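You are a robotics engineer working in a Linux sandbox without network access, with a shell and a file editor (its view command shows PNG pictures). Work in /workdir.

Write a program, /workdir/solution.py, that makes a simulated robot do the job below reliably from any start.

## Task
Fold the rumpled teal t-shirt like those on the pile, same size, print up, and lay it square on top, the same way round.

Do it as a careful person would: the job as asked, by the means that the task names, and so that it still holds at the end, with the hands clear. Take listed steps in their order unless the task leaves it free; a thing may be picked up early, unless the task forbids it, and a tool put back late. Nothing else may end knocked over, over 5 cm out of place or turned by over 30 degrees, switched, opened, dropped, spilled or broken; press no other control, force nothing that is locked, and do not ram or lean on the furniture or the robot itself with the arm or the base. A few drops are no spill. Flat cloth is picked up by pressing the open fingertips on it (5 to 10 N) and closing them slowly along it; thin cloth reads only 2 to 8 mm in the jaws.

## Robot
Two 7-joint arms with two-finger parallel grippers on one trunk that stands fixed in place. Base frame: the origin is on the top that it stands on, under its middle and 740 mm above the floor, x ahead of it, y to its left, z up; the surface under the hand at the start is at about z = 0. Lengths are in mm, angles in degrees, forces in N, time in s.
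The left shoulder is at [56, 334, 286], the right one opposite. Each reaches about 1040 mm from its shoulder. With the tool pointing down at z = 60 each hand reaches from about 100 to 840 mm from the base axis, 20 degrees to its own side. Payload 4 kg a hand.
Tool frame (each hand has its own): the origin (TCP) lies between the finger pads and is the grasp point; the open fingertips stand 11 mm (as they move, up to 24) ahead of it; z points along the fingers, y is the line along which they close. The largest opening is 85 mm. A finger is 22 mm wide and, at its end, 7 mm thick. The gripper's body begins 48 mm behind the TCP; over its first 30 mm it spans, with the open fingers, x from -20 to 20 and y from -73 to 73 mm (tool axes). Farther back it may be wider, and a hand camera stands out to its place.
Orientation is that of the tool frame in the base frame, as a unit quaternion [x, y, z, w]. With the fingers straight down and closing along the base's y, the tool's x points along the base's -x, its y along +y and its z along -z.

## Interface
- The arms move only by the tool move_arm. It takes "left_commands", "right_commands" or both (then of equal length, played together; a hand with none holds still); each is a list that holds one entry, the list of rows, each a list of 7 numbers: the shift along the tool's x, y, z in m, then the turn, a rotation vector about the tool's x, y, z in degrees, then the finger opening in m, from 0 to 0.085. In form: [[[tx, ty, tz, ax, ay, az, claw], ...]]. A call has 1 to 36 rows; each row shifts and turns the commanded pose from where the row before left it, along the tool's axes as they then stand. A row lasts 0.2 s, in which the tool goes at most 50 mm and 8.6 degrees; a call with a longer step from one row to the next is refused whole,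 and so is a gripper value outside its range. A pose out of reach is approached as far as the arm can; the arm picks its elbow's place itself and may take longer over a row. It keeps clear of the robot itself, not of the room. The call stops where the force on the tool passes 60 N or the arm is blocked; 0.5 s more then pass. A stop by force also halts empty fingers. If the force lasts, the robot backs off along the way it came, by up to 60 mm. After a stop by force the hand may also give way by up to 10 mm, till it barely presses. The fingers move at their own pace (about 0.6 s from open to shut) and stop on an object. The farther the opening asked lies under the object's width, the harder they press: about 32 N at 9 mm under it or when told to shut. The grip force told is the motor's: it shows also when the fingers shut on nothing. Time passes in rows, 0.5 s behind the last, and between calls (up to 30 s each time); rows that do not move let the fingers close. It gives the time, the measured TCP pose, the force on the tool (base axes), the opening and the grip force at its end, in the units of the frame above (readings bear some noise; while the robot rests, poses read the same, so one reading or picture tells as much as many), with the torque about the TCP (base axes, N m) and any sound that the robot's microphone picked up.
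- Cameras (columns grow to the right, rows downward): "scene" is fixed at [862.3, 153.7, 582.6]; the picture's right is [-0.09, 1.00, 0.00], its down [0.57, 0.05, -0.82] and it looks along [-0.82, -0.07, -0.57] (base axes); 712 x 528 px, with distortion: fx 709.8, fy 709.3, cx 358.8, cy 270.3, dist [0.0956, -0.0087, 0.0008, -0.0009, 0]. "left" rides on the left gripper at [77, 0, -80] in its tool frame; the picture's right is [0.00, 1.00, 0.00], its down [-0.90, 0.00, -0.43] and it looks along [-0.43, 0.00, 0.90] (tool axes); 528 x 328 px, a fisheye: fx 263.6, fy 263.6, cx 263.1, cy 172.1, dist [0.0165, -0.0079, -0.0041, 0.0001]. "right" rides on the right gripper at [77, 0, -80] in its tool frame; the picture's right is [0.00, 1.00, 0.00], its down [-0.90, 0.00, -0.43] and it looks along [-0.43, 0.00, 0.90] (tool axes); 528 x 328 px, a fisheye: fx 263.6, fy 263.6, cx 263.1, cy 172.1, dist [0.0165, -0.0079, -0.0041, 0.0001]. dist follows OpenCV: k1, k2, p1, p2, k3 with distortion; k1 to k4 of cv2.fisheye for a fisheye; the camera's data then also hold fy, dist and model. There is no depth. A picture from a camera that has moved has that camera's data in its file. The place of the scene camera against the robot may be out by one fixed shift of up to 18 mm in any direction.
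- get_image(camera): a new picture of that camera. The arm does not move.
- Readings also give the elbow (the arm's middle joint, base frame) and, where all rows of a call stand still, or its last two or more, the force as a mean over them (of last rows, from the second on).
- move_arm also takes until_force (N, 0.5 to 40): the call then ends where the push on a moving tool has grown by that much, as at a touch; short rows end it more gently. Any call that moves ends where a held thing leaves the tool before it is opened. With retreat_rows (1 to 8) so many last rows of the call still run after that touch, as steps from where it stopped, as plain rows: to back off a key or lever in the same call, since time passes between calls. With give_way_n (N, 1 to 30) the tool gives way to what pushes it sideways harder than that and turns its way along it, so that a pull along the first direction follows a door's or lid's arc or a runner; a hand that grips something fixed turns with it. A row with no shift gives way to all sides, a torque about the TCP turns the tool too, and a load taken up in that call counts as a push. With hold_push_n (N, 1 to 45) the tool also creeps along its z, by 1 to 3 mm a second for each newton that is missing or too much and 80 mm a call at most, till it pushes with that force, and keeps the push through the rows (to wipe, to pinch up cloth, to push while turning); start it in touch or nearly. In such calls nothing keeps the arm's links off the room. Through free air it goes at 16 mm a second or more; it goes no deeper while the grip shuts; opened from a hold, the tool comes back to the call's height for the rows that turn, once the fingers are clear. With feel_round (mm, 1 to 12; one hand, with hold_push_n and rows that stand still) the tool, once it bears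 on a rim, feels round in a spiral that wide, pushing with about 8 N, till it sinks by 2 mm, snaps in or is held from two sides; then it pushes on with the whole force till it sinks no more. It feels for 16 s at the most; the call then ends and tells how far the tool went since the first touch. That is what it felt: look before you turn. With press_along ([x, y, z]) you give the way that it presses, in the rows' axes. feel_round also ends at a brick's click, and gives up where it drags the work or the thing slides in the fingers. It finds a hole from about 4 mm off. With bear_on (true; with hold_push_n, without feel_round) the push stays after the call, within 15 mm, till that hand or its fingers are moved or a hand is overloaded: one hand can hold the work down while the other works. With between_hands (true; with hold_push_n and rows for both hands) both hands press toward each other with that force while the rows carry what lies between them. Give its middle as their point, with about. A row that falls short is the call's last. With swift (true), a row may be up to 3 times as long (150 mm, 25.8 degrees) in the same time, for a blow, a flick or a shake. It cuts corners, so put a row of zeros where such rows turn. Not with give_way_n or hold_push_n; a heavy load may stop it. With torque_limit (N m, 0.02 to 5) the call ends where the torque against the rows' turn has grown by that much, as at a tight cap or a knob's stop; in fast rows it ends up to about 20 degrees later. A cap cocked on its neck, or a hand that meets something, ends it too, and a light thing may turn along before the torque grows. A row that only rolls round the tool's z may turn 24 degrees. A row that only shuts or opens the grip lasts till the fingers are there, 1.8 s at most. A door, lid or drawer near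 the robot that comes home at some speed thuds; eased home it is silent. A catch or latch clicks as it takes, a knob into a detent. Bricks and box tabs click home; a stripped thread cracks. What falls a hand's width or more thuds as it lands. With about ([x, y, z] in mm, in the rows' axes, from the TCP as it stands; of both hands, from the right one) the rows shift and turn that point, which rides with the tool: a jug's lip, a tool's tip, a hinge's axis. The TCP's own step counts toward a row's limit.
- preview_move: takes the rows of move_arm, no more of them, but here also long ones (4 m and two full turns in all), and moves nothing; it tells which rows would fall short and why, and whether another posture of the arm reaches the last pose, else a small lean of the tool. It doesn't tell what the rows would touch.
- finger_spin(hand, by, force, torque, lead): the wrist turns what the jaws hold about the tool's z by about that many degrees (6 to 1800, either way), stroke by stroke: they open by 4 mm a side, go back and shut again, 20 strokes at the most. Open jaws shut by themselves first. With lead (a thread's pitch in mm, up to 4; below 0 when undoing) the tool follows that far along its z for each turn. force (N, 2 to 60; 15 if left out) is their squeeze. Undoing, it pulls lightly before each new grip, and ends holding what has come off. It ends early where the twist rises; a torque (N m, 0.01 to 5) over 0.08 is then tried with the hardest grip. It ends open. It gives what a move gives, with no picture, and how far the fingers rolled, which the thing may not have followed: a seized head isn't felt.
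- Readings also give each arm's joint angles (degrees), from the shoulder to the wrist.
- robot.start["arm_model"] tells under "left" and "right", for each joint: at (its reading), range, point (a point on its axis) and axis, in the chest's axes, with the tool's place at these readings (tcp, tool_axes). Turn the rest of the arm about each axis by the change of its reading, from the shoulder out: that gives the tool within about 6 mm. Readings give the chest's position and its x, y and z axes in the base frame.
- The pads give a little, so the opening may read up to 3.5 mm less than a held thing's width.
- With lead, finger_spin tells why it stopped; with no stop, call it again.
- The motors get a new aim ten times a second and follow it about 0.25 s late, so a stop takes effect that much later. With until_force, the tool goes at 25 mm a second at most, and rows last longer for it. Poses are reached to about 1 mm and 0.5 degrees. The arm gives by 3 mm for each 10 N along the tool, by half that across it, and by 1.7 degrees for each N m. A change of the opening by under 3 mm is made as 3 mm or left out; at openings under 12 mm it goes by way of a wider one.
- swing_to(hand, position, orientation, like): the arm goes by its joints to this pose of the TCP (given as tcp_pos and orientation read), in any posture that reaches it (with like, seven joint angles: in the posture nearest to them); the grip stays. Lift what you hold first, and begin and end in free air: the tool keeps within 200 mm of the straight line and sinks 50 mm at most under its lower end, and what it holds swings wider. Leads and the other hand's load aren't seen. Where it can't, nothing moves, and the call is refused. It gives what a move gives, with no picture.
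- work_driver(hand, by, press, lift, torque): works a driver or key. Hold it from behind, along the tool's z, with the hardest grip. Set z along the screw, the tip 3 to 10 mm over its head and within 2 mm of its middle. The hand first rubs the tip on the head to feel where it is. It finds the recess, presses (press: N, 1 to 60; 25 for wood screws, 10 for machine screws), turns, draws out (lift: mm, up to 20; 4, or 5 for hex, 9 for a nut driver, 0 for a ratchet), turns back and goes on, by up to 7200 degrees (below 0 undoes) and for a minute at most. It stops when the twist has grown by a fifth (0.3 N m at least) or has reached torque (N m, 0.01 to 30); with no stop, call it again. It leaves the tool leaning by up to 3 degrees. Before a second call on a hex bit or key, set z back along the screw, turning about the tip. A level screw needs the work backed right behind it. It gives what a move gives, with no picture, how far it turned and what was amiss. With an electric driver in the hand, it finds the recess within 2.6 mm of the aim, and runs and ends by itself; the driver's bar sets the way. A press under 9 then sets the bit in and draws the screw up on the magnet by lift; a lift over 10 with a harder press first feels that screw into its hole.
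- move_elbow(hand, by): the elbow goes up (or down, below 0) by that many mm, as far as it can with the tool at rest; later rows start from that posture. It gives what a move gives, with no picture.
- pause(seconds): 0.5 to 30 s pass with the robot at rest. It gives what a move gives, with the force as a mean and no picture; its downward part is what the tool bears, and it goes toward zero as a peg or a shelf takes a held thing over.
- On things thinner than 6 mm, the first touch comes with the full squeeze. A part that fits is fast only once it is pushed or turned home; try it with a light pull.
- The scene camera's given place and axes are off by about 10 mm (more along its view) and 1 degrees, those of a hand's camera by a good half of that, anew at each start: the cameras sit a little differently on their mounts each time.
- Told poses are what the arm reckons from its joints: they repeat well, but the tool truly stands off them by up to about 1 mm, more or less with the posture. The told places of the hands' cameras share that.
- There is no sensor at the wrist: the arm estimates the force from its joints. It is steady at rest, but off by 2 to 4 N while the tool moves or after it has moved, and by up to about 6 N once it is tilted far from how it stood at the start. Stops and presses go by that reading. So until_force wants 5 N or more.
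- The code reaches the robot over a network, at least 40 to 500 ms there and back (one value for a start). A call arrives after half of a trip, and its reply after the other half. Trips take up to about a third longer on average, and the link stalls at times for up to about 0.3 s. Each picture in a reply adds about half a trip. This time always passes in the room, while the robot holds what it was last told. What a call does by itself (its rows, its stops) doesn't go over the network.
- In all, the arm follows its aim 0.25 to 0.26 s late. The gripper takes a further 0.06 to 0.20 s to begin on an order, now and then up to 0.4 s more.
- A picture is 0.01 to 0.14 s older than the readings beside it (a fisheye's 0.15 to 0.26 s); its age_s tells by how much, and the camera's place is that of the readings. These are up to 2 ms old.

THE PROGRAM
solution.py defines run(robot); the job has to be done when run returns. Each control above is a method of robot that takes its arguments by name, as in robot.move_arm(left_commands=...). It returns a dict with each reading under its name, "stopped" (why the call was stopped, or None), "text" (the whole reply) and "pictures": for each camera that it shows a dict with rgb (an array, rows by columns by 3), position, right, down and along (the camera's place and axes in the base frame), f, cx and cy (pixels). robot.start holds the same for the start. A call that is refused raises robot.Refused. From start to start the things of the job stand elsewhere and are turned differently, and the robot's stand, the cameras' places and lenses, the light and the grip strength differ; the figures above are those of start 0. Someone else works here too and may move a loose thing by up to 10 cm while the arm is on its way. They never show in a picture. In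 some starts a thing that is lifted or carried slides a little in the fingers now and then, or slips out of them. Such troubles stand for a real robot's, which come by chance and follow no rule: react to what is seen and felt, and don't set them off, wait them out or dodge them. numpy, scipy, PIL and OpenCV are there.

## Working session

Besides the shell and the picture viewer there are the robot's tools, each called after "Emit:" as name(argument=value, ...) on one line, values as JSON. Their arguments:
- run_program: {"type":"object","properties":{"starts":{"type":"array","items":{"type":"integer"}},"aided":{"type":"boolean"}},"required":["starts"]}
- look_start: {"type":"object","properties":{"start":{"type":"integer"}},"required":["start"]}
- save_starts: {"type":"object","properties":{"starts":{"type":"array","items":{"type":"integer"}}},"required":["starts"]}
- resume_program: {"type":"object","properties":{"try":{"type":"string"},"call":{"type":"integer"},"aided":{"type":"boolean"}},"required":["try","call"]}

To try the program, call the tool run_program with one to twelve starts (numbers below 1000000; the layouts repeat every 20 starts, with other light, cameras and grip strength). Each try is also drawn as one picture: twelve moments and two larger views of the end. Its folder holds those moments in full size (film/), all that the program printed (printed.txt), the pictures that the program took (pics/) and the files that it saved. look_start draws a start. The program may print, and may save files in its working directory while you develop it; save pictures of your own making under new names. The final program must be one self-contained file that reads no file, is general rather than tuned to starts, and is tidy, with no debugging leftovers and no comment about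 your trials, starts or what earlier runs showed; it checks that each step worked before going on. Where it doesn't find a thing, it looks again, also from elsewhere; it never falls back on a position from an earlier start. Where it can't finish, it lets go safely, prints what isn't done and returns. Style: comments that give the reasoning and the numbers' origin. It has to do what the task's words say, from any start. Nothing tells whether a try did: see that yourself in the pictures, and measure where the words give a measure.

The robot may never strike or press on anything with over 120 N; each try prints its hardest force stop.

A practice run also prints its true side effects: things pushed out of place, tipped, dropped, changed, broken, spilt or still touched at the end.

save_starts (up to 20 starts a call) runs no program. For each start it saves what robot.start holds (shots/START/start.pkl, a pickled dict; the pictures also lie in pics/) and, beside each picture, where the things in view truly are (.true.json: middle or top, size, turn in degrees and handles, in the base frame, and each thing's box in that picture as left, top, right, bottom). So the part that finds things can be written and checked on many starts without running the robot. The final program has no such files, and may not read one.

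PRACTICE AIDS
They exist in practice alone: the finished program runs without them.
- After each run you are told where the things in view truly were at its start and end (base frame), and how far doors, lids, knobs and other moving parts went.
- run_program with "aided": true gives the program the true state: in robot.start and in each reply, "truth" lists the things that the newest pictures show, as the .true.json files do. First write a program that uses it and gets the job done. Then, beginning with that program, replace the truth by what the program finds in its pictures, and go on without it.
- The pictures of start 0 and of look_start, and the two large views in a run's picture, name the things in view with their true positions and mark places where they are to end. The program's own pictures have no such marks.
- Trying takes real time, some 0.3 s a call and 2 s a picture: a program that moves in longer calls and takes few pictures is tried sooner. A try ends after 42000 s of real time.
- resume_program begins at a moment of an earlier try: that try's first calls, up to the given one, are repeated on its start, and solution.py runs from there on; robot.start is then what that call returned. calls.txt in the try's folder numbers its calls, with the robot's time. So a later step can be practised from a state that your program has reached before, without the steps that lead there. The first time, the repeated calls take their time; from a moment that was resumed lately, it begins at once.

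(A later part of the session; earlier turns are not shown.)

```bash
cd /workdir && cat src/h_sites.py src/f_hands.py
```

```text
# ---------------------------------------------------------------- where to work

def rank_places(table, needs, pairs, curtain, surcharge, apart):
    """Places for a piece of work, best first. needs: (points, room wanted round them, overhang allowed);
    pairs: ways of two hands at table height; curtain: points over which the cloth hangs. All in the place's own frame.
    apart: by how many mm, or a third as many degrees, the places differ at least."""
    spots = table.grid.xy[::4, ::4].reshape(-1, 2)
    spots = spots[(table.room(spots) > 0) & (norm(spots) < 900)]
    found = []
    for heading in range(0, 360, 6):
        place = Place(spots[:, None], float(heading))
        # Room that is short counts much; more of it than is needed still counts a little.
        short = np.concatenate([room - table.room(place.world(points), overhang) for points, room, overhang in needs]
                               + [0.5 * (50 - table.from_robot[table.cells(place.world(curtain))])], -1)
        cost = 6 * excess(short.max(-1)) + 2 * excess(short).sum(-1) + 0.5 * excess(short + 40).max(-1)
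        cost += surcharge(place)
        keep = np.argsort(cost)[:250]
        place, cost = Place(spots[keep, None], float(heading)), cost[keep]
        for a, b in pairs:
            a, b = place.world(a), place.world(b)
            cost += np.minimum(pair_awkwardness(a, b).max(-1), pair_awkwardness(b, a).max(-1))
        found += [(c, Place(spot, float(heading))) for c, spot in zip(cost, spots[keep])]
    tried = []
    for cost, place in sorted(found, key=lambda entry: entry[0]):
        if not any(norm(place.origin - t.origin) < apart and abs(wrap(place.heading - t.heading)) < apart / 3 for t in tried):
            tried.append(place)
            yield cost, place


def fold_sites(table, pattern, done, surcharge, apart, laid_by=0):
    """Where the hands may reach all that is left to fold once these sides are done. laid_by: the side by which the shirt is brought there."""
    sides = [s for s in (1, -1) if s not in done]
    pairs = [[np.array([pick, mirror(pick, *pattern.crease(s))]) for pick in pattern.side_picks(s)] for s in sides]
    pairs.append([np.array([(along, across) for along in (INSET, pattern.hem / 2, pattern.hem)]) for across in pattern.SPREAD])
    # The outer finger comes down beside each edge that is pinched, and must find the table there.
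    beside = [(-15, across) for across in pattern.SPREAD]
    beside += [(corner + (0, 15)) * (1, s) for corner in (SLEEVE_TIP, HEM_CORNER) for s in sides]
    needs = [(trace(pattern.outline(done), 45.0)[0], 8, 20), (np.array([(80, 0), (195, 0), (310, 0)]), 100, 20), (np.array(beside), 15, 0)]
    curtain = np.array([(-30, 310), (100, 310), (230, 310), (360, 310)]) * (1, -laid_by)
    if laid_by:
        needs.append((np.array([SLEEVE_TIP + (-30, 45), SLEEVE_TIP + (-90, 20), HEM_CORNER + (-25, 50)]) * (1, -laid_by), 5, 100))

    def surcharges(place):
        # The packet turns over on its way to the pile; beyond that, the wrists can't turn it far.
        turn = 2 * excess(abs(wrap(place.heading - table.pile.heading - 180)) - 70)
        return surcharge(place) + turn + sum(weight * excess(1 - norm(place.origin[:, 0] - site.origin) / 120 - abs(wrap(place.heading - site.heading)) / 45)
                                             for site, weight in table.worn)
    return rank_places(table, needs, pairs, curtain if laid_by else curtain[1:3], surcharges, apart)


def site_cost(site, done, table, pattern):
    """How hard the folds that are left and the carry would be for a shirt lying there; infinite if none of them can come next."""
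    def cost(choices):
        return min((plan.cost for plan in plan_moves(choices, table)), default=np.inf)

    sides = [cost(pattern.side_fold(site, s, site.world(pattern.side_picks(s)))) for s in (1, -1) if s not in done]
    if sides and min(sides) == np.inf:
        return np.inf
    last = cost(pattern.hem_fold(site))
    if last < np.inf:
        last += cost(pattern.carry(pattern.packet(site), table.pile))
    # A later step that is out of reach takes one more slide.
    return np.minimum([*sides, last], 50.0).sum() if sides else last


def lanes(table, middle):
    """Where to draw the shirt out by one corner, which ends at the place's origin, so that both its ends can be pinched."""
    line = np.column_stack([np.arange(-500, 1, 50.0), np.zeros(11)])
    # It may come to lie 150 mm to either side, and slides off the table if much of it hangs over: the edge counts far more than the pile.
    needs = [(line[2:-1], 85, -55), (line[1:], 0, -110), (np.array([(10, 0), (-420, 0), (-500, 0)]), 50, 0), (np.array([(-560, 0)]), 20, 60)]
    return rank_places(table, needs, [(line[-1:], line[:3])], [(-560, 0)],
                       lambda place: 0.03 * norm(place.world([(-580, 0)])[:, 0] - middle) + 0.1 * norm(place.world([(-250, 0)])[:, 0] - (350, 0)), 90.0)


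def spreads(table, a, b):
    """Where to lay the shirt down by two far ends, so that either end can be pinched together with the far corner."""
    half = np.array([(15, 0), (15, 80), (15, 165), (15, 250), (-100, 230), (-200, 180), (-280, 130), (-290, 40)], float)
    needs = [(np.vstack([half, half * (1, -1)]), 15, 0), (np.array([(-120, -100), (-120, 0), (-120, 100)]), 100, 0),
             (np.array([(-330, -130), (-330, 0), (-330, 130)]), 5, 60)]
    pairs = [([(0, 220)], [(0, -220)])] + [([(0, 220 * s)], [(-260, 110 * s)]) for s in (1, -1)]
    return rank_places(table, needs, pairs, [(-330, -130), (-330, 0), (-330, 130)],
                       lambda place: 0.4 * abs(wrap(place.heading + 90 - bearing(a - b), 180)), 60.0)


# ---------------------------------------------------------------- looking and handling

class Worker:
    """The robot with its eyes and hands, and what it knows of the table."""

    def __init__(self, robot):
        self.robot, self.arms = robot, Arms(robot)
        self.mounts = {h: np.zeros(6) for h in HANDS}
        self.table = None
        # Where the fingers last let go of the cloth, and how many pinches in a row have come up empty.
        self.released, self.misses = np.zeros((0, 2)), 0

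    def photos(self, poses):
        # The last rows stand still, as a fisheye's picture is up to 0.26 s old.
        self.arms.play({h: [pose, pose] for h, pose in poses.items()})
        return [View(h, self.robot.get_image(camera=h)["pictures"][h], self.mounts[h]) for h in poses]

    def look(self, target, height=600.0):
        """Four views of the target, so that fingers and arms hide no part of it in all of them."""
        views = []
        for poses in (viewpoints(target, self.table, height), viewpoints(target, self.table, height - 40, turn=45.0, apart=130.0)):
            if self.arms.swing(poses):
                views += self.photos(poses)
        if not views:
            raise Trouble("the cameras can't be brought over the table")
        return views

    def ready(self, plan):
        """Go to where the plan begins. False if the arms can't get there, or can't follow it from there."""
        return (self.arms.swing({**PARKED, **{h: way[0] for h, way in plan.poses.items()}})
                and self.arms.can_play({h: way[1:] for h, way in plan.poses.items()}))

    def handle(self, plan, pin=False, turn_back=False, least=0.8):
        """Pinch the cloth, take it along the plan's ways, and let go of it. least: what the jaws must then read;
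        empty they read 0, with a single fold of this cloth about 2 mm. If it slips from one hand,
        the other lays it down all the same, or with turn_back where it came from."""
        arms, ways = self.arms, plan.ways
        self.pinch(plan, least)
        self.released = np.array([grip.way[-1, :2] for grip in plan.grips.values()])
        grip = next(iter(plan.grips.values()))
        reached, last = 0, len(grip.way) - 1
        for stop in ([grip.rest] if grip.rest else []) + [last]:
            done = arms.play({h: way[reached + 1:stop + 1] for h, way in ways.items()})
            slipped = min(map(arms.width, ways)) < 0.8
            if slipped or not done:
                reached = min(range(reached, stop + 1), key=lambda k: sum(norm(way[k].p - arms.aim[h].p) for h, way in ways.items()))
                if max(map(arms.width, ways)) > 0.8:
                    rest = range(reached, 0, -1) if turn_back else range(min(reached + 1, last), last + 1)
                    arms.play({h: [way[k] for k in rest or [1]] for h, way in ways.items()})
                self.drop(ways)
                raise Trouble("the cloth slipped on the way" if slipped else "an arm was cut short on the way")
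            reached = stop
        self.let_go(plan, pin)

    def drop(self, hands):
        """Open the jaws where they are, and rise."""
        aim = self.arms.aim
        self.arms.play({h: [aim[h].moved(0, 40.0), aim[h].moved(UP * excess(HOVER + 25 - aim[h].p[2]), 40.0)] for h in hands})

    def retire(self):
        """Let go of whatever is held, and take the hands away from the work."""
        try:
            self.drop(HANDS)
            self.arms.swing(PARKED)
        except (Trouble, self.robot.Refused) as trouble:
            print("The hands are not parked:", trouble)

    def shun(self, plan, hands):
        self.table.shunned += [(h, plan.grips[h].way[0, :2]) for h in hands]

    def come_down(self, plan, ways):
        """Sink to 45 mm over the first of these poses, and then go through them, pressing on what is there."""
        if not (self.arms.play({h: [plan.poses[h][0].moved(0, way[0].gap), way[0].moved(UP * 45)] for h, way in ways.items()})
                and self.arms.play({h: [way[0].moved(UP * 10), *way] for h, way in ways.items()}, pressing=True)):
            self.shun(plan, [h for h in ways if h + " hand" in self.arms.now["text"]] or ways)
            self.drop(ways)
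            raise Missed("a hand did not get down to the cloth")

    def pinch(self, plan, least):
        # The inner finger stays where it is put down and pins the cloth, while the outer one sweeps the edge up to it.
        # Aiming 1 mm into the table presses with 5 to 8 N, as the arm gives by 3 mm for 10 N.
        depth, ways = 0.6 + 0.6 * min(self.misses, 2), {}
        for h, grip in plan.grips.items():
            gaps = grip.gap * np.array([1, 1, 0.8, 0.6, 0.4, 0.2, 0, 0, 0])
            ways[h] = [plan.ways[h][0].opened(gap, toward(grip.out[0])).moved(UP * (np.sin(np.radians(grip.cant)) * gap / 2 - depth)) for gap in gaps]
        self.misses += 1
        self.come_down(plan, ways)
        empty = [h for h in ways if self.arms.width(h) < least]
        if empty:
            self.shun(plan, empty if self.misses > 2 else [])
            self.drop(ways)
            raise Missed("a pinch came up short")
        self.misses = 0

    def let_go(self, plan, pin):
        """Open with the trailing finger at rest, so that the held edge unrolls forward, stroke it flat, and rise.
        With pin, that finger first comes down on the cloth and keeps it from springing back."""
        arms, ways = self.arms, {}
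        if pin:
            arms.touch_down(plan.ways, 16.0)
        for h, grip in plan.grips.items():
            on, wide = grip.onward(), grip.loose * grip.gap
            opening = [arms.aim[h].opened(gap, on).moved(-on * lag) for gap, lag in [(12.0, 3), (0.7 * wide, 2), (wide, 0)]]
            stroke = [plan.ways[h][-1].opened(wide, on).moved(on * s + UP * z) for s, z in [(0, 0), (grip.wipe, 0), (grip.wipe, 35)]]
            ways[h] = opening + stroke + [plan.poses[h][-1].moved(0, wide)]
        if not arms.play(ways):
            self.drop(ways)

    def rub(self, plan):
        """Press the shut fingertips on the cloth, slide them along their ways, and rise."""
        self.come_down(plan, {h: [way[0]] * 2 for h, way in plan.ways.items()})
        self.arms.play({h: way[1:] + way[-1:] * 2 for h, way in plan.ways.items()}, pace=10.0, pressing=True)
        if not self.arms.play({h: [self.arms.aim[h].moved(UP * 30), poses[-1]] for h, poses in plan.poses.items()}):
            self.drop(plan.ways)
```

```bash
cd /workdir && cat src/j_job.py
```

```text
# ---------------------------------------------------------------- the job

# One go at the job takes 10 to 15 minutes. For so many seconds a shirt that lies askew on the pile
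# is taken off again; after so many the robot gives up.
TIME_FOR_CARE, TIME_IN_ALL = 3000.0, 5400.0
# Poses of the left hand, mirrored for the right one, from which the table is surveyed: x, y, z, heading, lean.
# Ahead, inward, outward, then two low ones: near and far views together tell a camera's shift from its turn.
LOOKOUTS = [(420, 230, 560, -20, 22), (330, 230, 540, -95, 22), (340, 480, 520, 70, 25), (330, 230, 300, -30, 25), (260, 300, 330, 40, 10)]
MORE_LOOKOUTS = [(520, 330, 460, 10, 25), (250, 560, 460, 110, 20), (380, 180, 450, -50, 10)]


class Job(Worker):
    def __init__(self, robot):
        super().__init__(robot)
        # where: the shirt is expected there; levels: all readings of the pile's height; sites: the costs of those that were weighed.
        self.where, self.pattern, self.levels, self.sites = np.array([420.0, 0.0]), None, [], {}

    def spent(self):
        return self.arms.now["time_s"] - self.robot.start["time_s"]

    def haste(self):
        """Grows from 0 to 1 with the time spent. The more it is, the nearer to the task's limits the work may come."""
        return min(self.spent() / TIME_FOR_CARE, 1.0)

    def survey(self):
        """Look over the whole table, learn how the hand cameras sit, and find the pile and the shirt."""
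        def poses(x, y, z, heading, lean):
            return {h: Pose(np.array([x, y * SIDE[h], z], float), heading * SIDE[h], toward(heading * SIDE[h]) * lean, 85.0) for h in HANDS}

        views = []
        for lookouts in (LOOKOUTS, MORE_LOOKOUTS):
            if not self.arms.swing(poses(400, 330, 480, 0, 22)):
                raise Trouble("the cameras can't be brought over the table")
            for lookout in lookouts:
                views += self.photos(poses(*lookout))
            for _ in range(2):
                calibrate(views, self.mounts, Grid((-200, -700), (900, 700), 2.0))
            self.table = Table(views)
            found = [entry for piece in self.table.pieces for entry in [folded_shirt(views, piece.mean(0))] if entry[1] is not None]
            if found:
                break
        else:
            raise Trouble("no pile of folded shirts in sight")
        pile = max(found, key=lambda entry: entry[0])[1]
        self.table.mark(pile)
        self.levels.append(pile.top)
        self.where = next((piece.mean(0) for piece in self.table.pieces if pile.distance(piece.mean(0)) > 0), self.where)
        self.measure_pile()

    def measure_pile(self):
        """Look at the bare pile from near by."""
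        middle = self.table.pile.origin
        views = self.look(middle, 480.0)
        self.levels.append(print_level(views, middle)[0])
        self.note_pile(folded_shirt(views, middle, float(np.median(self.levels)))[1], 30.0, 0.0)

    def note_pile(self, box, tolerance, least):
        """Take the box for the pile if it is of the pile's size, and so not run together with other cloth, and has moved by at least so much."""
        pile = self.table.pile
        if box is not None and max(abs(box.length - pile.length), abs(box.width - pile.width)) < tolerance:
            if norm(box.corners() - pile.corners()).max() > least:
                print('PILE', box)
                self.table.mark(box)
                self.sites = {}

    def find(self, level=4.0):
        """Look at the shirt, and whether the pile is still in its place."""
        elsewhere = iter(np.array([(420.0, 0.0), (280.0, 480.0), (280.0, -480.0)]))
        for _ in range(6):
            views = self.look(self.where)
            self.note_pile(folded_shirt(views, self.table.pile.origin, self.table.pile.top)[1], 12.0, 20.0)
            sight = Sight(views, Grid.round(self.where, 560, 2.0), level, self.table.pile)
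            # Even in a heap it covers 30000 square mm. What is much smaller is a part of it that hangs from the pile.
            pieces = [piece for piece in sight.pieces(12000) if (self.table.room(sight.grid.xy[piece]) > -10).mean() > 0.3]
            if pieces:
                cloth, aimed = Cloth(sight, pieces[0]), self.where
                self.where = cloth.middle
                if norm(cloth.middle - aimed) < 170:
                    return cloth
            elif (spot := next(elsewhere, None)) is not None:
                self.where = spot
            else:
                break
        raise Lost("the shirt is not to be seen on the table")

    def begin(self, choices, tolerance=4.0):
        """The best plan for the choices that the arms can follow, with the hands at its beginning. None if there is none."""
        return next(filter(self.ready, plan_moves(choices, self.table, tolerance)[:2]), None)

    def begin_at(self, places, choices, tries):
        """The same at the first of the places where there is one, and that place."""
        for _, place in itertools.islice(places, tries):
            plan = self.begin(choices(place))
            if plan:
                return plan, place
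        return None, None

    def draw_out(self, cloth):
        """Hang the shirt by one corner and trail it out on the table. What hung lowest is a true corner of it, and now lies farthest back."""
        corners = [*cloth.ends()] + [cloth.outermost(toward(way)) for way in range(0, 360, 45)]
        if len(self.released):
            corners.sort(key=lambda corner: -norm(corner - self.released).min())
        for corner in corners:
            bite = cloth.bite(corner, self.misses)
            if self.table.room(bite[0] + 45 * toward(bite[1])) < 3:
                continue
            plan, lane = self.begin_at(lanes(self.table, cloth.middle), lambda lane: lay_grips(
                [bite], cloth.middle, [lane.origin], lane.heading, hang=510.0, drag=50.0, slack=20.0, gap=self.gap()), 6)
            if plan:
                self.where = lane.world((-220, 0))
                # The whole shirt hangs from one hand, and a single ply may slide out of it.
                return self.handle(plan, least=1.7 - 0.3 * min(self.misses, 3))
        raise Trouble("no end of the shirt is within reach")

    def take_off(self):
        """Pinch whatever lies on the pile, and trail it out on the table."""
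        pile = self.table.pile
        if self.misses > 3:
            raise Hopeless("the shirt is neither on the table nor on the pile")
        for spot, turn in itertools.product(np.roll([(-40, 0), (0, 45), (0, -45), (50, 0)], -self.misses, 0), (180, 90)):
            plan, lane = self.begin_at(lanes(self.table, pile.origin), lambda lane: lay_grips(
                [(pile.world(spot), pile.heading + turn)], pile.origin, [lane.origin], lane.heading, hang=400.0, drag=50.0,
                base=pile.top + 8, slack=40.0, skew=100.0, gap=44.0), 6)
            if plan:
                self.where = lane.world((-200, 0))
                return self.handle(plan)
        raise Hopeless("the shirt can't be taken off the pile")

    def gap(self):
        return 32.0 + 8 * min(self.misses, 2)

    def spread(self, cloth):
        """Lift the shirt by both ends and lay it down sideways: it then lies open but for one fold along that line."""
        bites = [cloth.bite(corner, self.misses) for corner in cloth.ends()]
        if min(self.table.room(pick + 45 * toward(out)) for pick, out in bites) < 3:
            return False
        half = min(norm(bites[0][0] - bites[1][0]), 450.0) / 2
        plan, place = self.begin_at(spreads(self.table, *cloth.ends()), lambda place: [
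            choice for s in (1, -1) for choice in lay_grips(bites, cloth.middle, place.world([(0, s * half), (0, -s * half)]),
                                                            place.heading, hang=310.0, drag=35.0, slack=20.0, gap=self.gap(), wipe=0.0)], 12)
        if plan:
            self.where = place.world((-130, 0))
            self.handle(plan)
        return plan is not None

    def rated(self, sites, done):
        """The first few sites at which the next fold can be done, best first."""
        found = []
        for cost, site in itertools.islice(sites, 16):
            key = (*site.origin, site.heading, *done)
            if key not in self.sites:
                self.sites[key] = site_cost(site, done, self.table, self.pattern)
            if np.isfinite(self.sites[key]):
                found.append((cost + 6 * self.sites[key], site))
            if len(found) == 7:
                break
        return sorted(found, key=lambda entry: entry[0])

    def lay_flat(self, cloth, fit, side, to):
        """Lift the shirt by the sleeve and the hem of one side and trail it out where it is to be folded, with
        those corners on the side 'to' of it. If that is its other side, it has been turned over."""
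        bites = [(pick, fit.place.heading + 90 * side) for pick in fit.side_picks(side)]
        if min(self.table.room(pick + 40 * toward(out), 25.0) for pick, out in bites) < 0:
            return False
        ends = self.pattern.side_picks(to)
        sites = self.rated(fold_sites(self.table, self.pattern, [], lambda place: 0.0, 45.0, to), [])
        plan, site = self.begin_at(sites, lambda site: lay_grips(
            bites, cloth.middle, site.world(ends), site.heading + 90 * to, hang=SLEEVE_TIP[1] + abs(ends[:, 1].mean()) + 10,
            drag=60.0, gap=self.gap(), wipe=12.0), 7)
        if plan:
            # How smooth it comes to lie depends on how the hands lean there. If it takes many lays, other sites get their turn.
            self.table.worn.append((site, 30.0))
            self.where = site.world((LENGTH / 2, 0))
            self.handle(plan)
        return plan is not None

    def rub_any(self, options):
        """Do the first of these rubs that the arms can. False if there is none."""
        plan = next(filter(None, map(self.begin, options)), None)
        if plan:
            self.rub(plan)
        return plan is not None

    def open_up(self):
        """Work the shirt open till it lies flat and smooth, print down."""
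        stroked, smoothings = 0, 0
        while self.spent() < TIME_IN_ALL:
            cloth = self.find()
            fit = cloth.fit(OUTLINE)[0]
            print_up = len(cloth.ink) * cloth.grid.step ** 2 > 500
            misfits = {s: fit.side_misfits(s) for s in (1, -1)}
            whole = fit.stray < 2000 and fit.missing < 9000 and all(sleeve < 45 and hem < 26 for sleeve, hem in misfits.values())
            print('fit', round(fit.score), fit.place, 'stray', fit.stray, 'missing', fit.missing, np.round(list(misfits.values())).tolist(), print_up, 'area', cloth.area, 'len', norm(np.subtract(*cloth.ends())), 'ridges', fit.ridges()[0] if fit.score > 900 else '')
            try:
                if whole and not print_up:
                    area, ridge, across = fit.ridges()
                    # A pleat shows as a ridge. Cloth that is missing without one is folded under; half the collar makes 2000 square mm.
                    if area < 2500 + 250 * smoothings + 2000 * self.haste() and fit.missing < 900 + 600 * self.haste():
                        return fit
                    smoothings += 1
                    if area > 2500 and stroked < 5 and self.rub_any(strokes(cloth, ridge, across)):
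                        stroked += 1
                        continue
                stroked = 0
                # The corners that were last held may have a tuck in them, which a pinch there would keep.
                sides = sorted((s for s in misfits if fit.score > 330 and misfits[s].max() < 52),
                               key=lambda s: misfits[s].sum() + 40 * np.all(norm(fit.side_picks(s)[:, None] - self.released).min(1, initial=999) < 50))
                if any(self.lay_flat(cloth, fit, s, s * turn) for turn in ((-1, 1) if print_up else (1, -1)) for s in sides):
                    continue
                if len(self.released) != 1 or norm(np.subtract(*cloth.ends())) < 440 or not self.spread(cloth):
                    self.draw_out(cloth)
            except Trouble as trouble:
                print(trouble)
        raise Trouble("the shirt would not lie flat")

    def slide(self, fit, done):
        """Slide the shirt a little way, to where the hands can reach its next fold. Gives its new place."""
        marks = np.array([(0, 150), (0, -150), (LENGTH, 150), (LENGTH, -150)])

        def distance(place):
            moved = norm(place.world(marks) - fit.place.world(marks)).max(-1)
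            return 0.7 * moved + 5 * excess(moved - 150) + 10 * excess(25 - moved)

        for _, site in self.rated(fold_sites(self.table, self.pattern, done, distance, 24.0), done):
            if self.rub_any(slides(self.pattern.outline(done), fit.place, site)):
                return site
        raise Trouble("the hands can't reach the next fold")

    def can_carry(self, place):
        """Whether the arms could take the shirt to the pile once it is folded there."""
        plan = self.begin(self.pattern.carry(self.pattern.packet(place), self.table.pile))
        if plan is None:
            self.table.worn.append((place, 300.0))
        return plan is not None

    def fold(self, fit):
        """Fold in both sides, then the hem up to the shoulders. Gives the shirt's place."""
        pattern, done = self.pattern, []
        for _ in range(10):
            place, plan = fit.place, None
            try:
                for side in (s for s in (1, -1) if s not in done):
                    plan = self.begin(pattern.side_fold(place, side, fit.side_picks(side)), 6.0)
                    if plan:
                        self.handle(plan)
                        done.append(side)
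                        break
                if not plan and len(done) == 2 and self.can_carry(place):
                    plan = self.begin(pattern.hem_fold(place, lambda across: fit.end(across, -1)), 6.0)
                    if plan:
                        self.handle(plan, pin=True, least=1.5)
                        return place
                if not plan:
                    place = self.slide(fit, done)
            except Missed as missed:
                print(missed)
            self.where = place.world((LENGTH / 2, 0))
            fit = Fit(self.find(), pattern.outline(done), place)
            print('fold', done, round(fit.score), fit.place, 'stray', fit.stray, 'missing', fit.missing)
            if fit.stray > 1500 or fit.missing > 4000:
                raise Trouble("a side fold is not straight")
        raise Trouble("the folds did not come off")

    def see_packet(self, place):
        """Measure the folded shirt, and see that it is square and of the pile's size."""
        pile, self.where = self.table.pile, self.pattern.packet(place).origin
        cloth = self.find(10.0)
        fold, sides = cloth.askew(place.heading + 180), np.mean([cloth.askew(place.heading + turn) for turn in (90, -90)])
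        # Both the fold and the sides have a say in how it hangs.
        frame = Place(place.origin, place.heading + (fold + sides) / 2)
        low, high = np.percentile(frame.local(cloth.edge), (4, 96), axis=0)
        packet = Box(frame.world((low + high) / 2), frame.heading, *(high - low), 20.0)
        print('packet', packet, 'skew', round(fold, 1), round(sides, 1), 'hem', self.pattern.hem)
        if max(abs(packet.length - pile.length), abs(packet.width - pile.width)) > 20:
            raise Trouble("the folded shirt is not of the pile's size")
        if abs(fold - sides) > 5 + 6 * self.haste():
            raise Trouble("the folded shirt is not square")
        return packet

    def stack(self, place):
        """Carry the packet to the pile."""
        self.measure_pile()
        for _ in range(3):
            plan = self.begin(self.pattern.carry(self.see_packet(place), self.table.pile, self.misses), 10.0)
            if plan is None:
                self.table.worn.append((place, 300.0))
                raise Trouble("the hands can't carry the folded shirt to the pile")
            try:
                # The outer ply alone reads 3 mm, all plies read 7 to 8. With less than all, a flap slips out on the way.
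                return self.handle(plan, pin=True, turn_back=True, least=6.7 - 0.6 * self.misses)
            except Missed as missed:
                print(missed)
        raise Trouble("the folded shirt can't be picked up")

    def check(self):
        """See that a print lies one shirt higher than before, and that all above the pile keeps to its edges."""
        pile = self.table.pile
        self.where, views = pile.origin, self.look(pile.origin, 480.0)
        self.final = views
        level, agreement = print_level(views, pile.origin)
        grid = Grid.round(pile.origin, 260, 1.5)
        pieces = [grid.xy[piece] for piece in Sight(views, grid, pile.top + 14).pieces(15000) if pile.distance(grid.xy[piece].mean(0)) < 0]
        ink = grid.xy[Sight(views, grid, level).ink]
        if not pieces or not len(ink) or agreement < 0.6 or level < pile.top + 11:
            raise Trouble("the shirt does not lie print up on the pile")
        local, box = pile.local(pieces[0]), box_round(pieces[0])
        over = np.array([local.max(0), -local.min(0)]) - (pile.length / 2, pile.width / 2)
        filled = len(local) * grid.step ** 2 / (box.length * box.width)
        print('CHECK', level, round(agreement, 2), over.ravel(), round(filled, 3), round(wrap(box.heading - pile.heading, 90), 1), pile.local(ink.mean(0)))
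        # The task allows 25 mm at the edges and 15 for what sticks out; the views are good to about 5.
        haste = self.haste()
        if (np.abs(over).max() > 14 + 10 * haste or abs(pile.local(ink.mean(0))[1]) > 14 + 8 * haste
                or filled < 0.895 - 0.04 * haste or abs(wrap(box.heading - pile.heading, 90)) > 4 + 4 * haste):
            raise Askew("the shirt does not lie square on the pile")

    def do(self):
        self.survey()
        failure = None
        while self.spent() < (TIME_FOR_CARE if isinstance(failure, Askew) else TIME_IN_ALL):
            try:
                if isinstance(failure, Lost):
                    self.take_off()
                self.pattern = Pattern(self.table.pile)
                self.stack(self.fold(self.open_up()))
                return self.check()
            except (Trouble, self.robot.Refused) as trouble:
                print(trouble)
                failure = trouble
        raise Hopeless(f"the time is up, and {failure}")


def run(robot):
    job = Job(robot)
    try:
        job.do()
        print("The shirt lies folded on the pile.")
    except (Hopeless, Trouble, robot.Refused) as trouble:
        print("Not done:", trouble)
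    finally:
        job.retire()
```

```bash
cd /workdir && cat src/e_shirt.py src/e_sight.py
```

```text
# ---------------------------------------------------------------- the shirt's outline

# Half the outline of the shirt lying flat, in mm along it from the hem and across from its middle:
# hem corner, armpit, the cuff's two corners, shoulder, the collar's side, back of the neck.
HALF_OUTLINE = np.array([(0, 0), (0, 155), (246, 157), (238, 197), (311, 250), (380, 135), (422, 53), (413, 0)], float)
OUTLINE = np.vstack([HALF_OUTLINE[:-1] * (1, -1), HALF_OUTLINE[:0:-1]])
HEM_CORNER, SLEEVE_TIP, LENGTH = HALF_OUTLINE[1], HALF_OUTLINE[4], 422.0
# The inner finger is set down this far inside an edge: enough for a firm hold, little enough to lie flat again.
INSET = 24.0
SIDE_INSETS = np.array([(-4, -INSET), (15, -INSET)])


def trace(polygon, step):
    """Evenly spaced points round a counter-clockwise polygon, and the outward direction at each."""
    loop = np.vstack([polygon, polygon[:1]])
    run = np.concatenate([[0], np.cumsum(norm(np.diff(loop, axis=0)))])

    def sample(shift):
        return np.stack([np.interp(np.arange(0, run[-1], step) + shift, run, c, period=run[-1]) for c in loop.T], -1)
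    return sample(0), -left_of(unit(sample(10) - sample(-10)))


class Cloth:
    """The shirt as it is seen lying on the table."""

    def __init__(self, sight, mask):
        self.sight, self.grid, self.mask = sight, sight.grid, mask
        self.points, self.ink = self.grid.xy[mask], self.grid.xy[mask & sight.ink]
        self.middle, self.area = self.points.mean(0), len(self.points) * self.grid.step ** 2
        border = max(cv2.findContours(mask.astype(np.uint8), cv2.RETR_EXTERNAL, cv2.CHAIN_APPROX_NONE)[0], key=len)
        border = self.grid.place(border[:, 0])
        border = ndimage.gaussian_filter1d(border[::-1], 1.5, axis=0, mode="wrap")
        self.edge, self.normal = trace(border, 3.0)
        # The border runs through the outermost cells' middles.
        self.edge += self.normal * self.grid.step / 2
        self.tree = spatial.cKDTree(np.column_stack([self.edge, 22 * self.normal]))

    def ends(self):
        """The two points of the outline that lie farthest apart."""
        apart = norm(self.edge[:, None] - self.edge)
        return self.edge[list(np.unravel_index(np.argmax(apart), apart.shape))]

    def outermost(self, way, near=None, within=60.0):
        """The outline's point that lies farthest in that direction, of those near a place."""
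        edge = self.edge if near is None else self.edge[norm(self.edge - near) < max(within, norm(self.edge - near).min() + 10)]
        return edge[np.argmax(edge @ way)]

    def within(self, spot):
        """The nearest place where a finger is wholly on the cloth."""
        inner = self.grid.xy[grow(self.mask, -round(FINGER_HALF_WIDTH / self.grid.step))]
        return inner[np.argmin(norm(inner - spot))] if len(inner) else spot

    def run(self, spot, way):
        """How far the cloth goes on from that spot in that direction."""
        steps = np.arange(0.0, 600, 2)
        return steps[np.argmin(self.grid.read(self.mask * 1.0, spot + steps[:, None] * way) > 0.5)]

    def bite(self, corner, misses):
        """Where to pinch that corner, farther in after pinches that came up empty, and the bearing in which it points."""
        inward = unit(self.points[norm(self.points - corner) < 45].mean(0) - corner)
        return self.within(corner + inward * (INSET + 8 * min(misses, 2))), float(bearing(-inward))

    def askew(self, facing):
        """By how many degrees the straight edge that faces about that way is turned off it."""
        off = wrap(bearing(self.normal) - facing)
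        edge = self.edge[np.abs(off) < 25]
        if len(edge) < 20:
            return 45.0
        along, across = Place(self.middle, facing).local(edge).T
        return -np.degrees(np.arctan(np.polyfit(across, along, 1)[0]))

    def fit(self, outline):
        """Where a shape lies of which at least a part shows in the outline. Best first."""
        points, normals = trace(outline, 10.0)
        centre, grid, guesses = points.mean(0), Grid.round(self.middle, 300, 10.0), []
        for heading in range(0, 360, 4):
            # Each pair of points that face the same way votes for a place.
            turn = Place(np.zeros(2), heading)
            i, j = np.nonzero(turn.world(normals) @ self.normal[::2].T > 0.97)
            votes = np.histogram2d(*grid.cell(self.edge[::2][j] - turn.world(points - centre)[i]).T, np.arange(61) - 0.5)[0]
            votes = ndimage.gaussian_filter(votes, 1.0)
            for cell in np.argwhere((votes == ndimage.maximum_filter(votes, 7)) & (votes > 0.7 * votes.max())):
                guesses.append((votes[tuple(cell)], Place(grid.place(cell) - turn.world(centre), heading)))
        chosen = []
        for _, guess in sorted(guesses, key=lambda guess: -guess[0]):
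            if len(chosen) < 24 and not any(abs(wrap(guess.heading - c.heading)) < 9 and norm(guess.world(centre) - c.world(centre)) < 30
                                            for c in chosen):
                chosen.append(guess)
        return sorted((Fit(self, outline, guess) for guess in chosen), key=lambda fit: -fit.score)


class Fit:
    """A shape laid over the cloth's outline, starting from a guess, and how well it agrees."""

    def __init__(self, cloth, outline, place):
        self.cloth = cloth
        points, normals = trace(outline, 6.0)
        for reach in (25, 20, 16, 13, 12, 12):
            here, facing = place.world(points), Place(np.zeros(2), place.heading).world(normals)
            apart, nearest = cloth.tree.query(np.column_stack([here, 22 * facing]))
            agrees = np.exp(-(apart / reach) ** 2)
            pivot = here.mean(0)
            slopes = np.column_stack([facing, dot(left_of(here - pivot), facing) / 200])
            weighted = slopes.T * agrees
            step = np.linalg.solve(weighted @ slopes + 0.5 * np.eye(3), weighted @ dot(cloth.edge[nearest] - here, facing))
            turn = np.degrees(step[2] / 200)
            place = Place(Place(pivot + step[:2], turn).world(place.origin - pivot), place.heading + turn)
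        self.place = place
        inside = cloth.grid.paint(place.world(outline))
        cell = cloth.grid.step ** 2
        self.stray = (cloth.mask & ~grow(inside, round(10 / cloth.grid.step))).sum() * cell
        self.missing = (~cloth.mask & grow(inside, -round(10 / cloth.grid.step))).sum() * cell
        # The length of outline that agrees; cloth outside the shape counts against it.
        self.score = 6.0 * agrees.sum() - self.stray / 40

    def corner(self, spot, facing, within=60.0):
        """The cloth's outermost point near that spot of the shape and in that direction, both in the shape's frame."""
        return self.place.local(self.cloth.outermost(Place(np.zeros(2), self.place.heading).world(facing), self.place.world(spot), within))

    def side_corners(self, side):
        return np.array([self.corner(SLEEVE_TIP * (1, side), (0.15, side), 90.0), self.corner(HEM_CORNER * (1, side), (-1, side))])

    def side_misfits(self, side):
        """How far the sleeve's tip and the hem's corner on that side are from where they belong."""
        return norm(self.side_corners(side) - np.array([SLEEVE_TIP, HEM_CORNER]) * (1, side))

    def side_picks(self, side):
        """Where to pinch those two."""
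        return np.array([self.cloth.within(pick) for pick in self.place.world(self.side_corners(side) + SIDE_INSETS * (1, side))])

    def end(self, across, way):
        """How far along the cloth ends on that line, toward the collar (way 1) or the hem (-1)."""
        local = self.place.local(self.cloth.edge)
        return local[np.argmax(way * local[:, 0] - 10 * excess(np.abs(local[:, 1] - across) - 5)), 0]

    def ridges(self):
        """How much of the flat shirt's body is lighter or darker than its surroundings by over 4 percent, as slopes
        are; the middle of the worst ridge; and the direction across that."""
        grid, bands = self.cloth.grid, []

        def blur(image, mm):
            return cv2.GaussianBlur(image * 1.0, (0, 0), mm / grid.step)

        for view in self.cloth.sight.views:
            rgb, shown = view.flatten(grid, 4.0)
            part = grow(is_cloth(rgb) & shown, -5) & self.cloth.mask
            fine, wide = (blur(np.log(rgb[..., 1] + 1) * part, mm) / (blur(part, mm) + 1e-6) for mm in (7, 30))
            bands.append(np.ma.array(fine - wide, mask=~part))
        band = np.ma.median(np.ma.stack(bands), 0).filled(0)
        # The sleeves' seams are dark too, and are left out.
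        body = grid.paint(self.place.world([(15, -135), (230, -135), (260, -105), (385, -95), (385, 95), (260, 105), (230, 135), (15, 135)]))
        down, right = (slope * (body & grow(self.cloth.mask, -7)) for slope in np.gradient(band))
        # Squared as complex numbers, the slopes on a ridge's two flanks add up.
        grain = blur(right ** 2 - down ** 2, 30) + 2j * blur(right * down, 30)
        worst = np.unravel_index(np.argmax(np.abs(grain)), grid.shape)
        return (np.abs(band) > 0.04)[body].sum() * grid.step ** 2, grid.xy[worst], np.degrees(np.angle(grain[worst])) / 2


# ---------------------------------------------------------------- what lies on the table

class Sight:
    """What several views agree on at the level z. A thing that stands higher covers different
    ground in each of them, so a cell is bare if any view shows wood there. hidden: a box to see past."""

    def __init__(self, views, grid, z, hidden=None):
        self.views, self.grid = views, grid
        self.wood, self.seen, teal = (np.zeros(grid.shape, bool) for _ in range(3))
        self.inks = []
        near = round(6 / grid.step)
        for view in views:
            rgb, shown = view.flatten(grid, z)
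            if hidden is not None:
                block = np.vstack([at(hidden.corners(14), level) for level in (0.0, hidden.top + 4)])
                shadow = view.land(view.rays(block), z)
                shown &= ~grid.paint(shadow[spatial.ConvexHull(shadow).vertices])
            green, cloth = greenness(rgb), grow(grow(is_cloth(rgb) & shown, -1), 1)
            # The blurred border is cut half way between the two colours.
            bare = shown & (green < -0.03) & grow(grow(view.is_wood(rgb), -1), near + 1)
            whole = ndimage.binary_fill_holes(grow(grow(cloth, 2 * near), -2 * near)) & ~bare
            ink = np.zeros(grid.shape, bool)
            if cloth.any():
                ink = grow(whole, -near) & (green < 0.5 * np.median(green[cloth])) & (rgb[..., 0] > 1.3 * np.median(rgb[cloth, 0]))
            self.wood |= bare
            self.seen |= bare | grow(whole, 1)
            teal |= whole
            self.inks.append(ink)
        self.cloth = ndimage.binary_fill_holes(grow(teal, 1) & ~self.wood)
        self.ink = np.any(self.inks, 0) & self.cloth

    def pieces(self, least):
        """The pieces of cloth that cover at least so many square mm, largest first."""
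        return [piece for piece in patches(grow(grow(self.cloth, -1), 1)) if piece.sum() * self.grid.step ** 2 > least]


def box_round(points, top=0.0):
    middle, (a, b), angle = cv2.minAreaRect(points.astype(np.float32))
    return Box(np.array(middle), angle + 90 * (b > a), max(a, b), min(a, b), top)


def print_level(views, middle):
    """The height at which the views agree on the print round that place, and how well they do (0 to 1)."""
    grid = Grid.round(middle, 170, 2.5)

    def agreement(z):
        inks = [ndimage.gaussian_filter(ink.astype(float), 1.0).ravel() for ink in Sight(views, grid, z).inks if ink.sum() > 150]
        if len(inks) < 2:
            return 0.0
        inks = unit(np.array(inks))
        return float((inks @ inks.T)[np.triu_indices(len(inks), 1)].mean())

    rough = max(np.arange(0.0, 150, 10), key=agreement)
    return max((agreement(z), z) for z in rough + np.arange(-8, 9, 2))[::-1]


def folded_shirt(views, middle, top=None):
    """How well the views agree on a print near that place, and the folded shirt that bears it; None if what is there isn't one."""
    top, agreement = print_level(views, middle) if top is None else (top, 1.0)
    # Its rounded edges reach out farthest some 10 mm below the top.
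    sight = Sight(views, Grid.round(middle, 280, 1.5), top - 10)
    for piece in sorted(sight.pieces(15000), key=lambda piece: norm(sight.grid.xy[piece].mean(0) - middle))[:1]:
        points, ink = sight.grid.xy[piece], sight.grid.xy[piece & sight.ink]
        box = box_round(points, top)
        if len(ink) < 200 or len(points) * sight.grid.step ** 2 < 0.82 * box.length * box.width or box.distance(middle) > 20:
            break
        # The print begins below the collar and runs on to the fold, so it lies off the middle, away from the collar.
        offset = box.local(ink.mean(0))
        if abs(offset[1]) > abs(offset[0]):
            box = replace(box, heading=box.heading + 90, length=box.width, width=box.length)
        return agreement, replace(box, heading=wrap(box.heading + 180 * (box.local(ink.mean(0))[0] > 0)))
    return agreement, None


class Table:
    """The table's top, and how much free room there is round each spot of it."""

    def __init__(self, views):
        self.grid = grid = Grid((-900, -1200), (1200, 1200), 4.0)
        sight = Sight(views, grid, 0.0)
        wood = patches(grow(grow(sight.wood, -2), 2))
        if not wood:
            raise Trouble("no table in sight")
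        # The views show the top's rim too, which makes it look some 8 mm larger on every side.
        self.from_edge = -box_round(grid.xy[grow(wood[0], -1)]).distance(grid.xy) - 8
        self.pieces = [grid.xy[piece] for piece in sight.pieces(4000) if (self.from_edge[piece] > 0).mean() > 0.5]
        # Where no view shows wood or cloth, something stands.
        free = np.any([view.is_wood(rgb) & shown for view in views for rgb, shown in [view.flatten(grid)]], 0) | grow(sight.cloth, 5)
        posts = np.min([norm(grid.xy - place) - radius for place, radius, *_ in POSTS], 0)
        fixtures = grow(grow(~free & (self.from_edge > 16) & (posts > 25), -1), 3)
        self.from_fixtures = ndimage.gaussian_filter(grid.depth(~fixtures).clip(-50, 400), 1.5)
        # Cloth and fingers give the fixtures a wide berth, as a light sign is soon knocked over.
        self.from_things = self.from_standing = np.minimum(self.from_fixtures - 30, posts)
        # Hanging cloth must not get between the columns or behind them.
        robot = [(-900, -385), (115, -385), (115, -260), (55, -100), (55, 100), (115, 260), (115, 385), (-900, 385)]
        self.from_robot = np.minimum(grid.depth(~grid.paint(robot)), self.from_fixtures)
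        # shunned: the hands and spots at which a hand has failed to take hold; worn: sites that were used, and how much that counts against them.
        self.pile, self.shunned, self.worn = None, [], []

    def mark(self, pile):
        # The lower shirts stick out from under the top one by a finger's width.
        self.pile, self.from_things = pile, np.minimum(self.from_standing, pile.distance(self.grid.xy) - 12)

    def over_pile(self, points):
        return np.hypot(excess(self.pile.distance(points)), excess(points[..., 2] - self.pile.top))

    def over_fixtures(self, points):
        # What stands on a shop's table is taken to be 10 cm tall.
        return np.hypot(excess(self.grid.read(self.from_fixtures, points[..., :2])), excess(points[..., 2] - 100))

    def cells(self, xy):
        cells = np.clip(np.rint(self.grid.cell(xy)).astype(int), 0, np.array(self.grid.shape[::-1]) - 1)
        return cells[..., 1], cells[..., 0]

    def room(self, xy, overhang=0.0):
        """How far xy is from the nearest thing in the way, or from the table's edge moved out by overhang."""
        cells = self.cells(xy)
        return np.minimum(self.from_things[cells], self.from_edge[cells] + overhang)


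def viewpoints(target, table, height, turn=0.0, apart=170.0):
    """Poses in which both cameras look down at the target, one from each side, with the fingers out of its way."""
    offsets = np.stack(np.meshgrid(*[np.arange(-600, 601, 30.0)] * 2), -1).reshape(-1, 2)
    poses, first = {}, None
    for h in sorted(HANDS, key=lambda h: norm(target - FOOT[h])):
        heading = np.full(len(offsets), bearing(target - FOOT[h]) + SIDE[h] * turn)
        # The middle of the view that the fingers leave free is 15 degrees off the tool's axis, toward them.
        lean = toward(heading) * (15 + np.degrees(np.arctan2(-dot(offsets, toward(heading)), height)))[:, None]
        axes = tool_axes(heading, lean)
        p = at(target + offsets, height) - axes @ np.array([77.0, 0.0, -80.0])
        posture = Posture(h, p, heading, axes)
        fault = posture.faults(table).sum(-1) + (0 if first is None else posture.clash(first))
        k = np.argmin(norm(offsets - (0, SIDE[h] * apart)) + 30 * fault)
        poses[h] = Pose(p[k], heading[k], lean[k], 85.0)
        first = poses[h].posture(h)
    return poses
```

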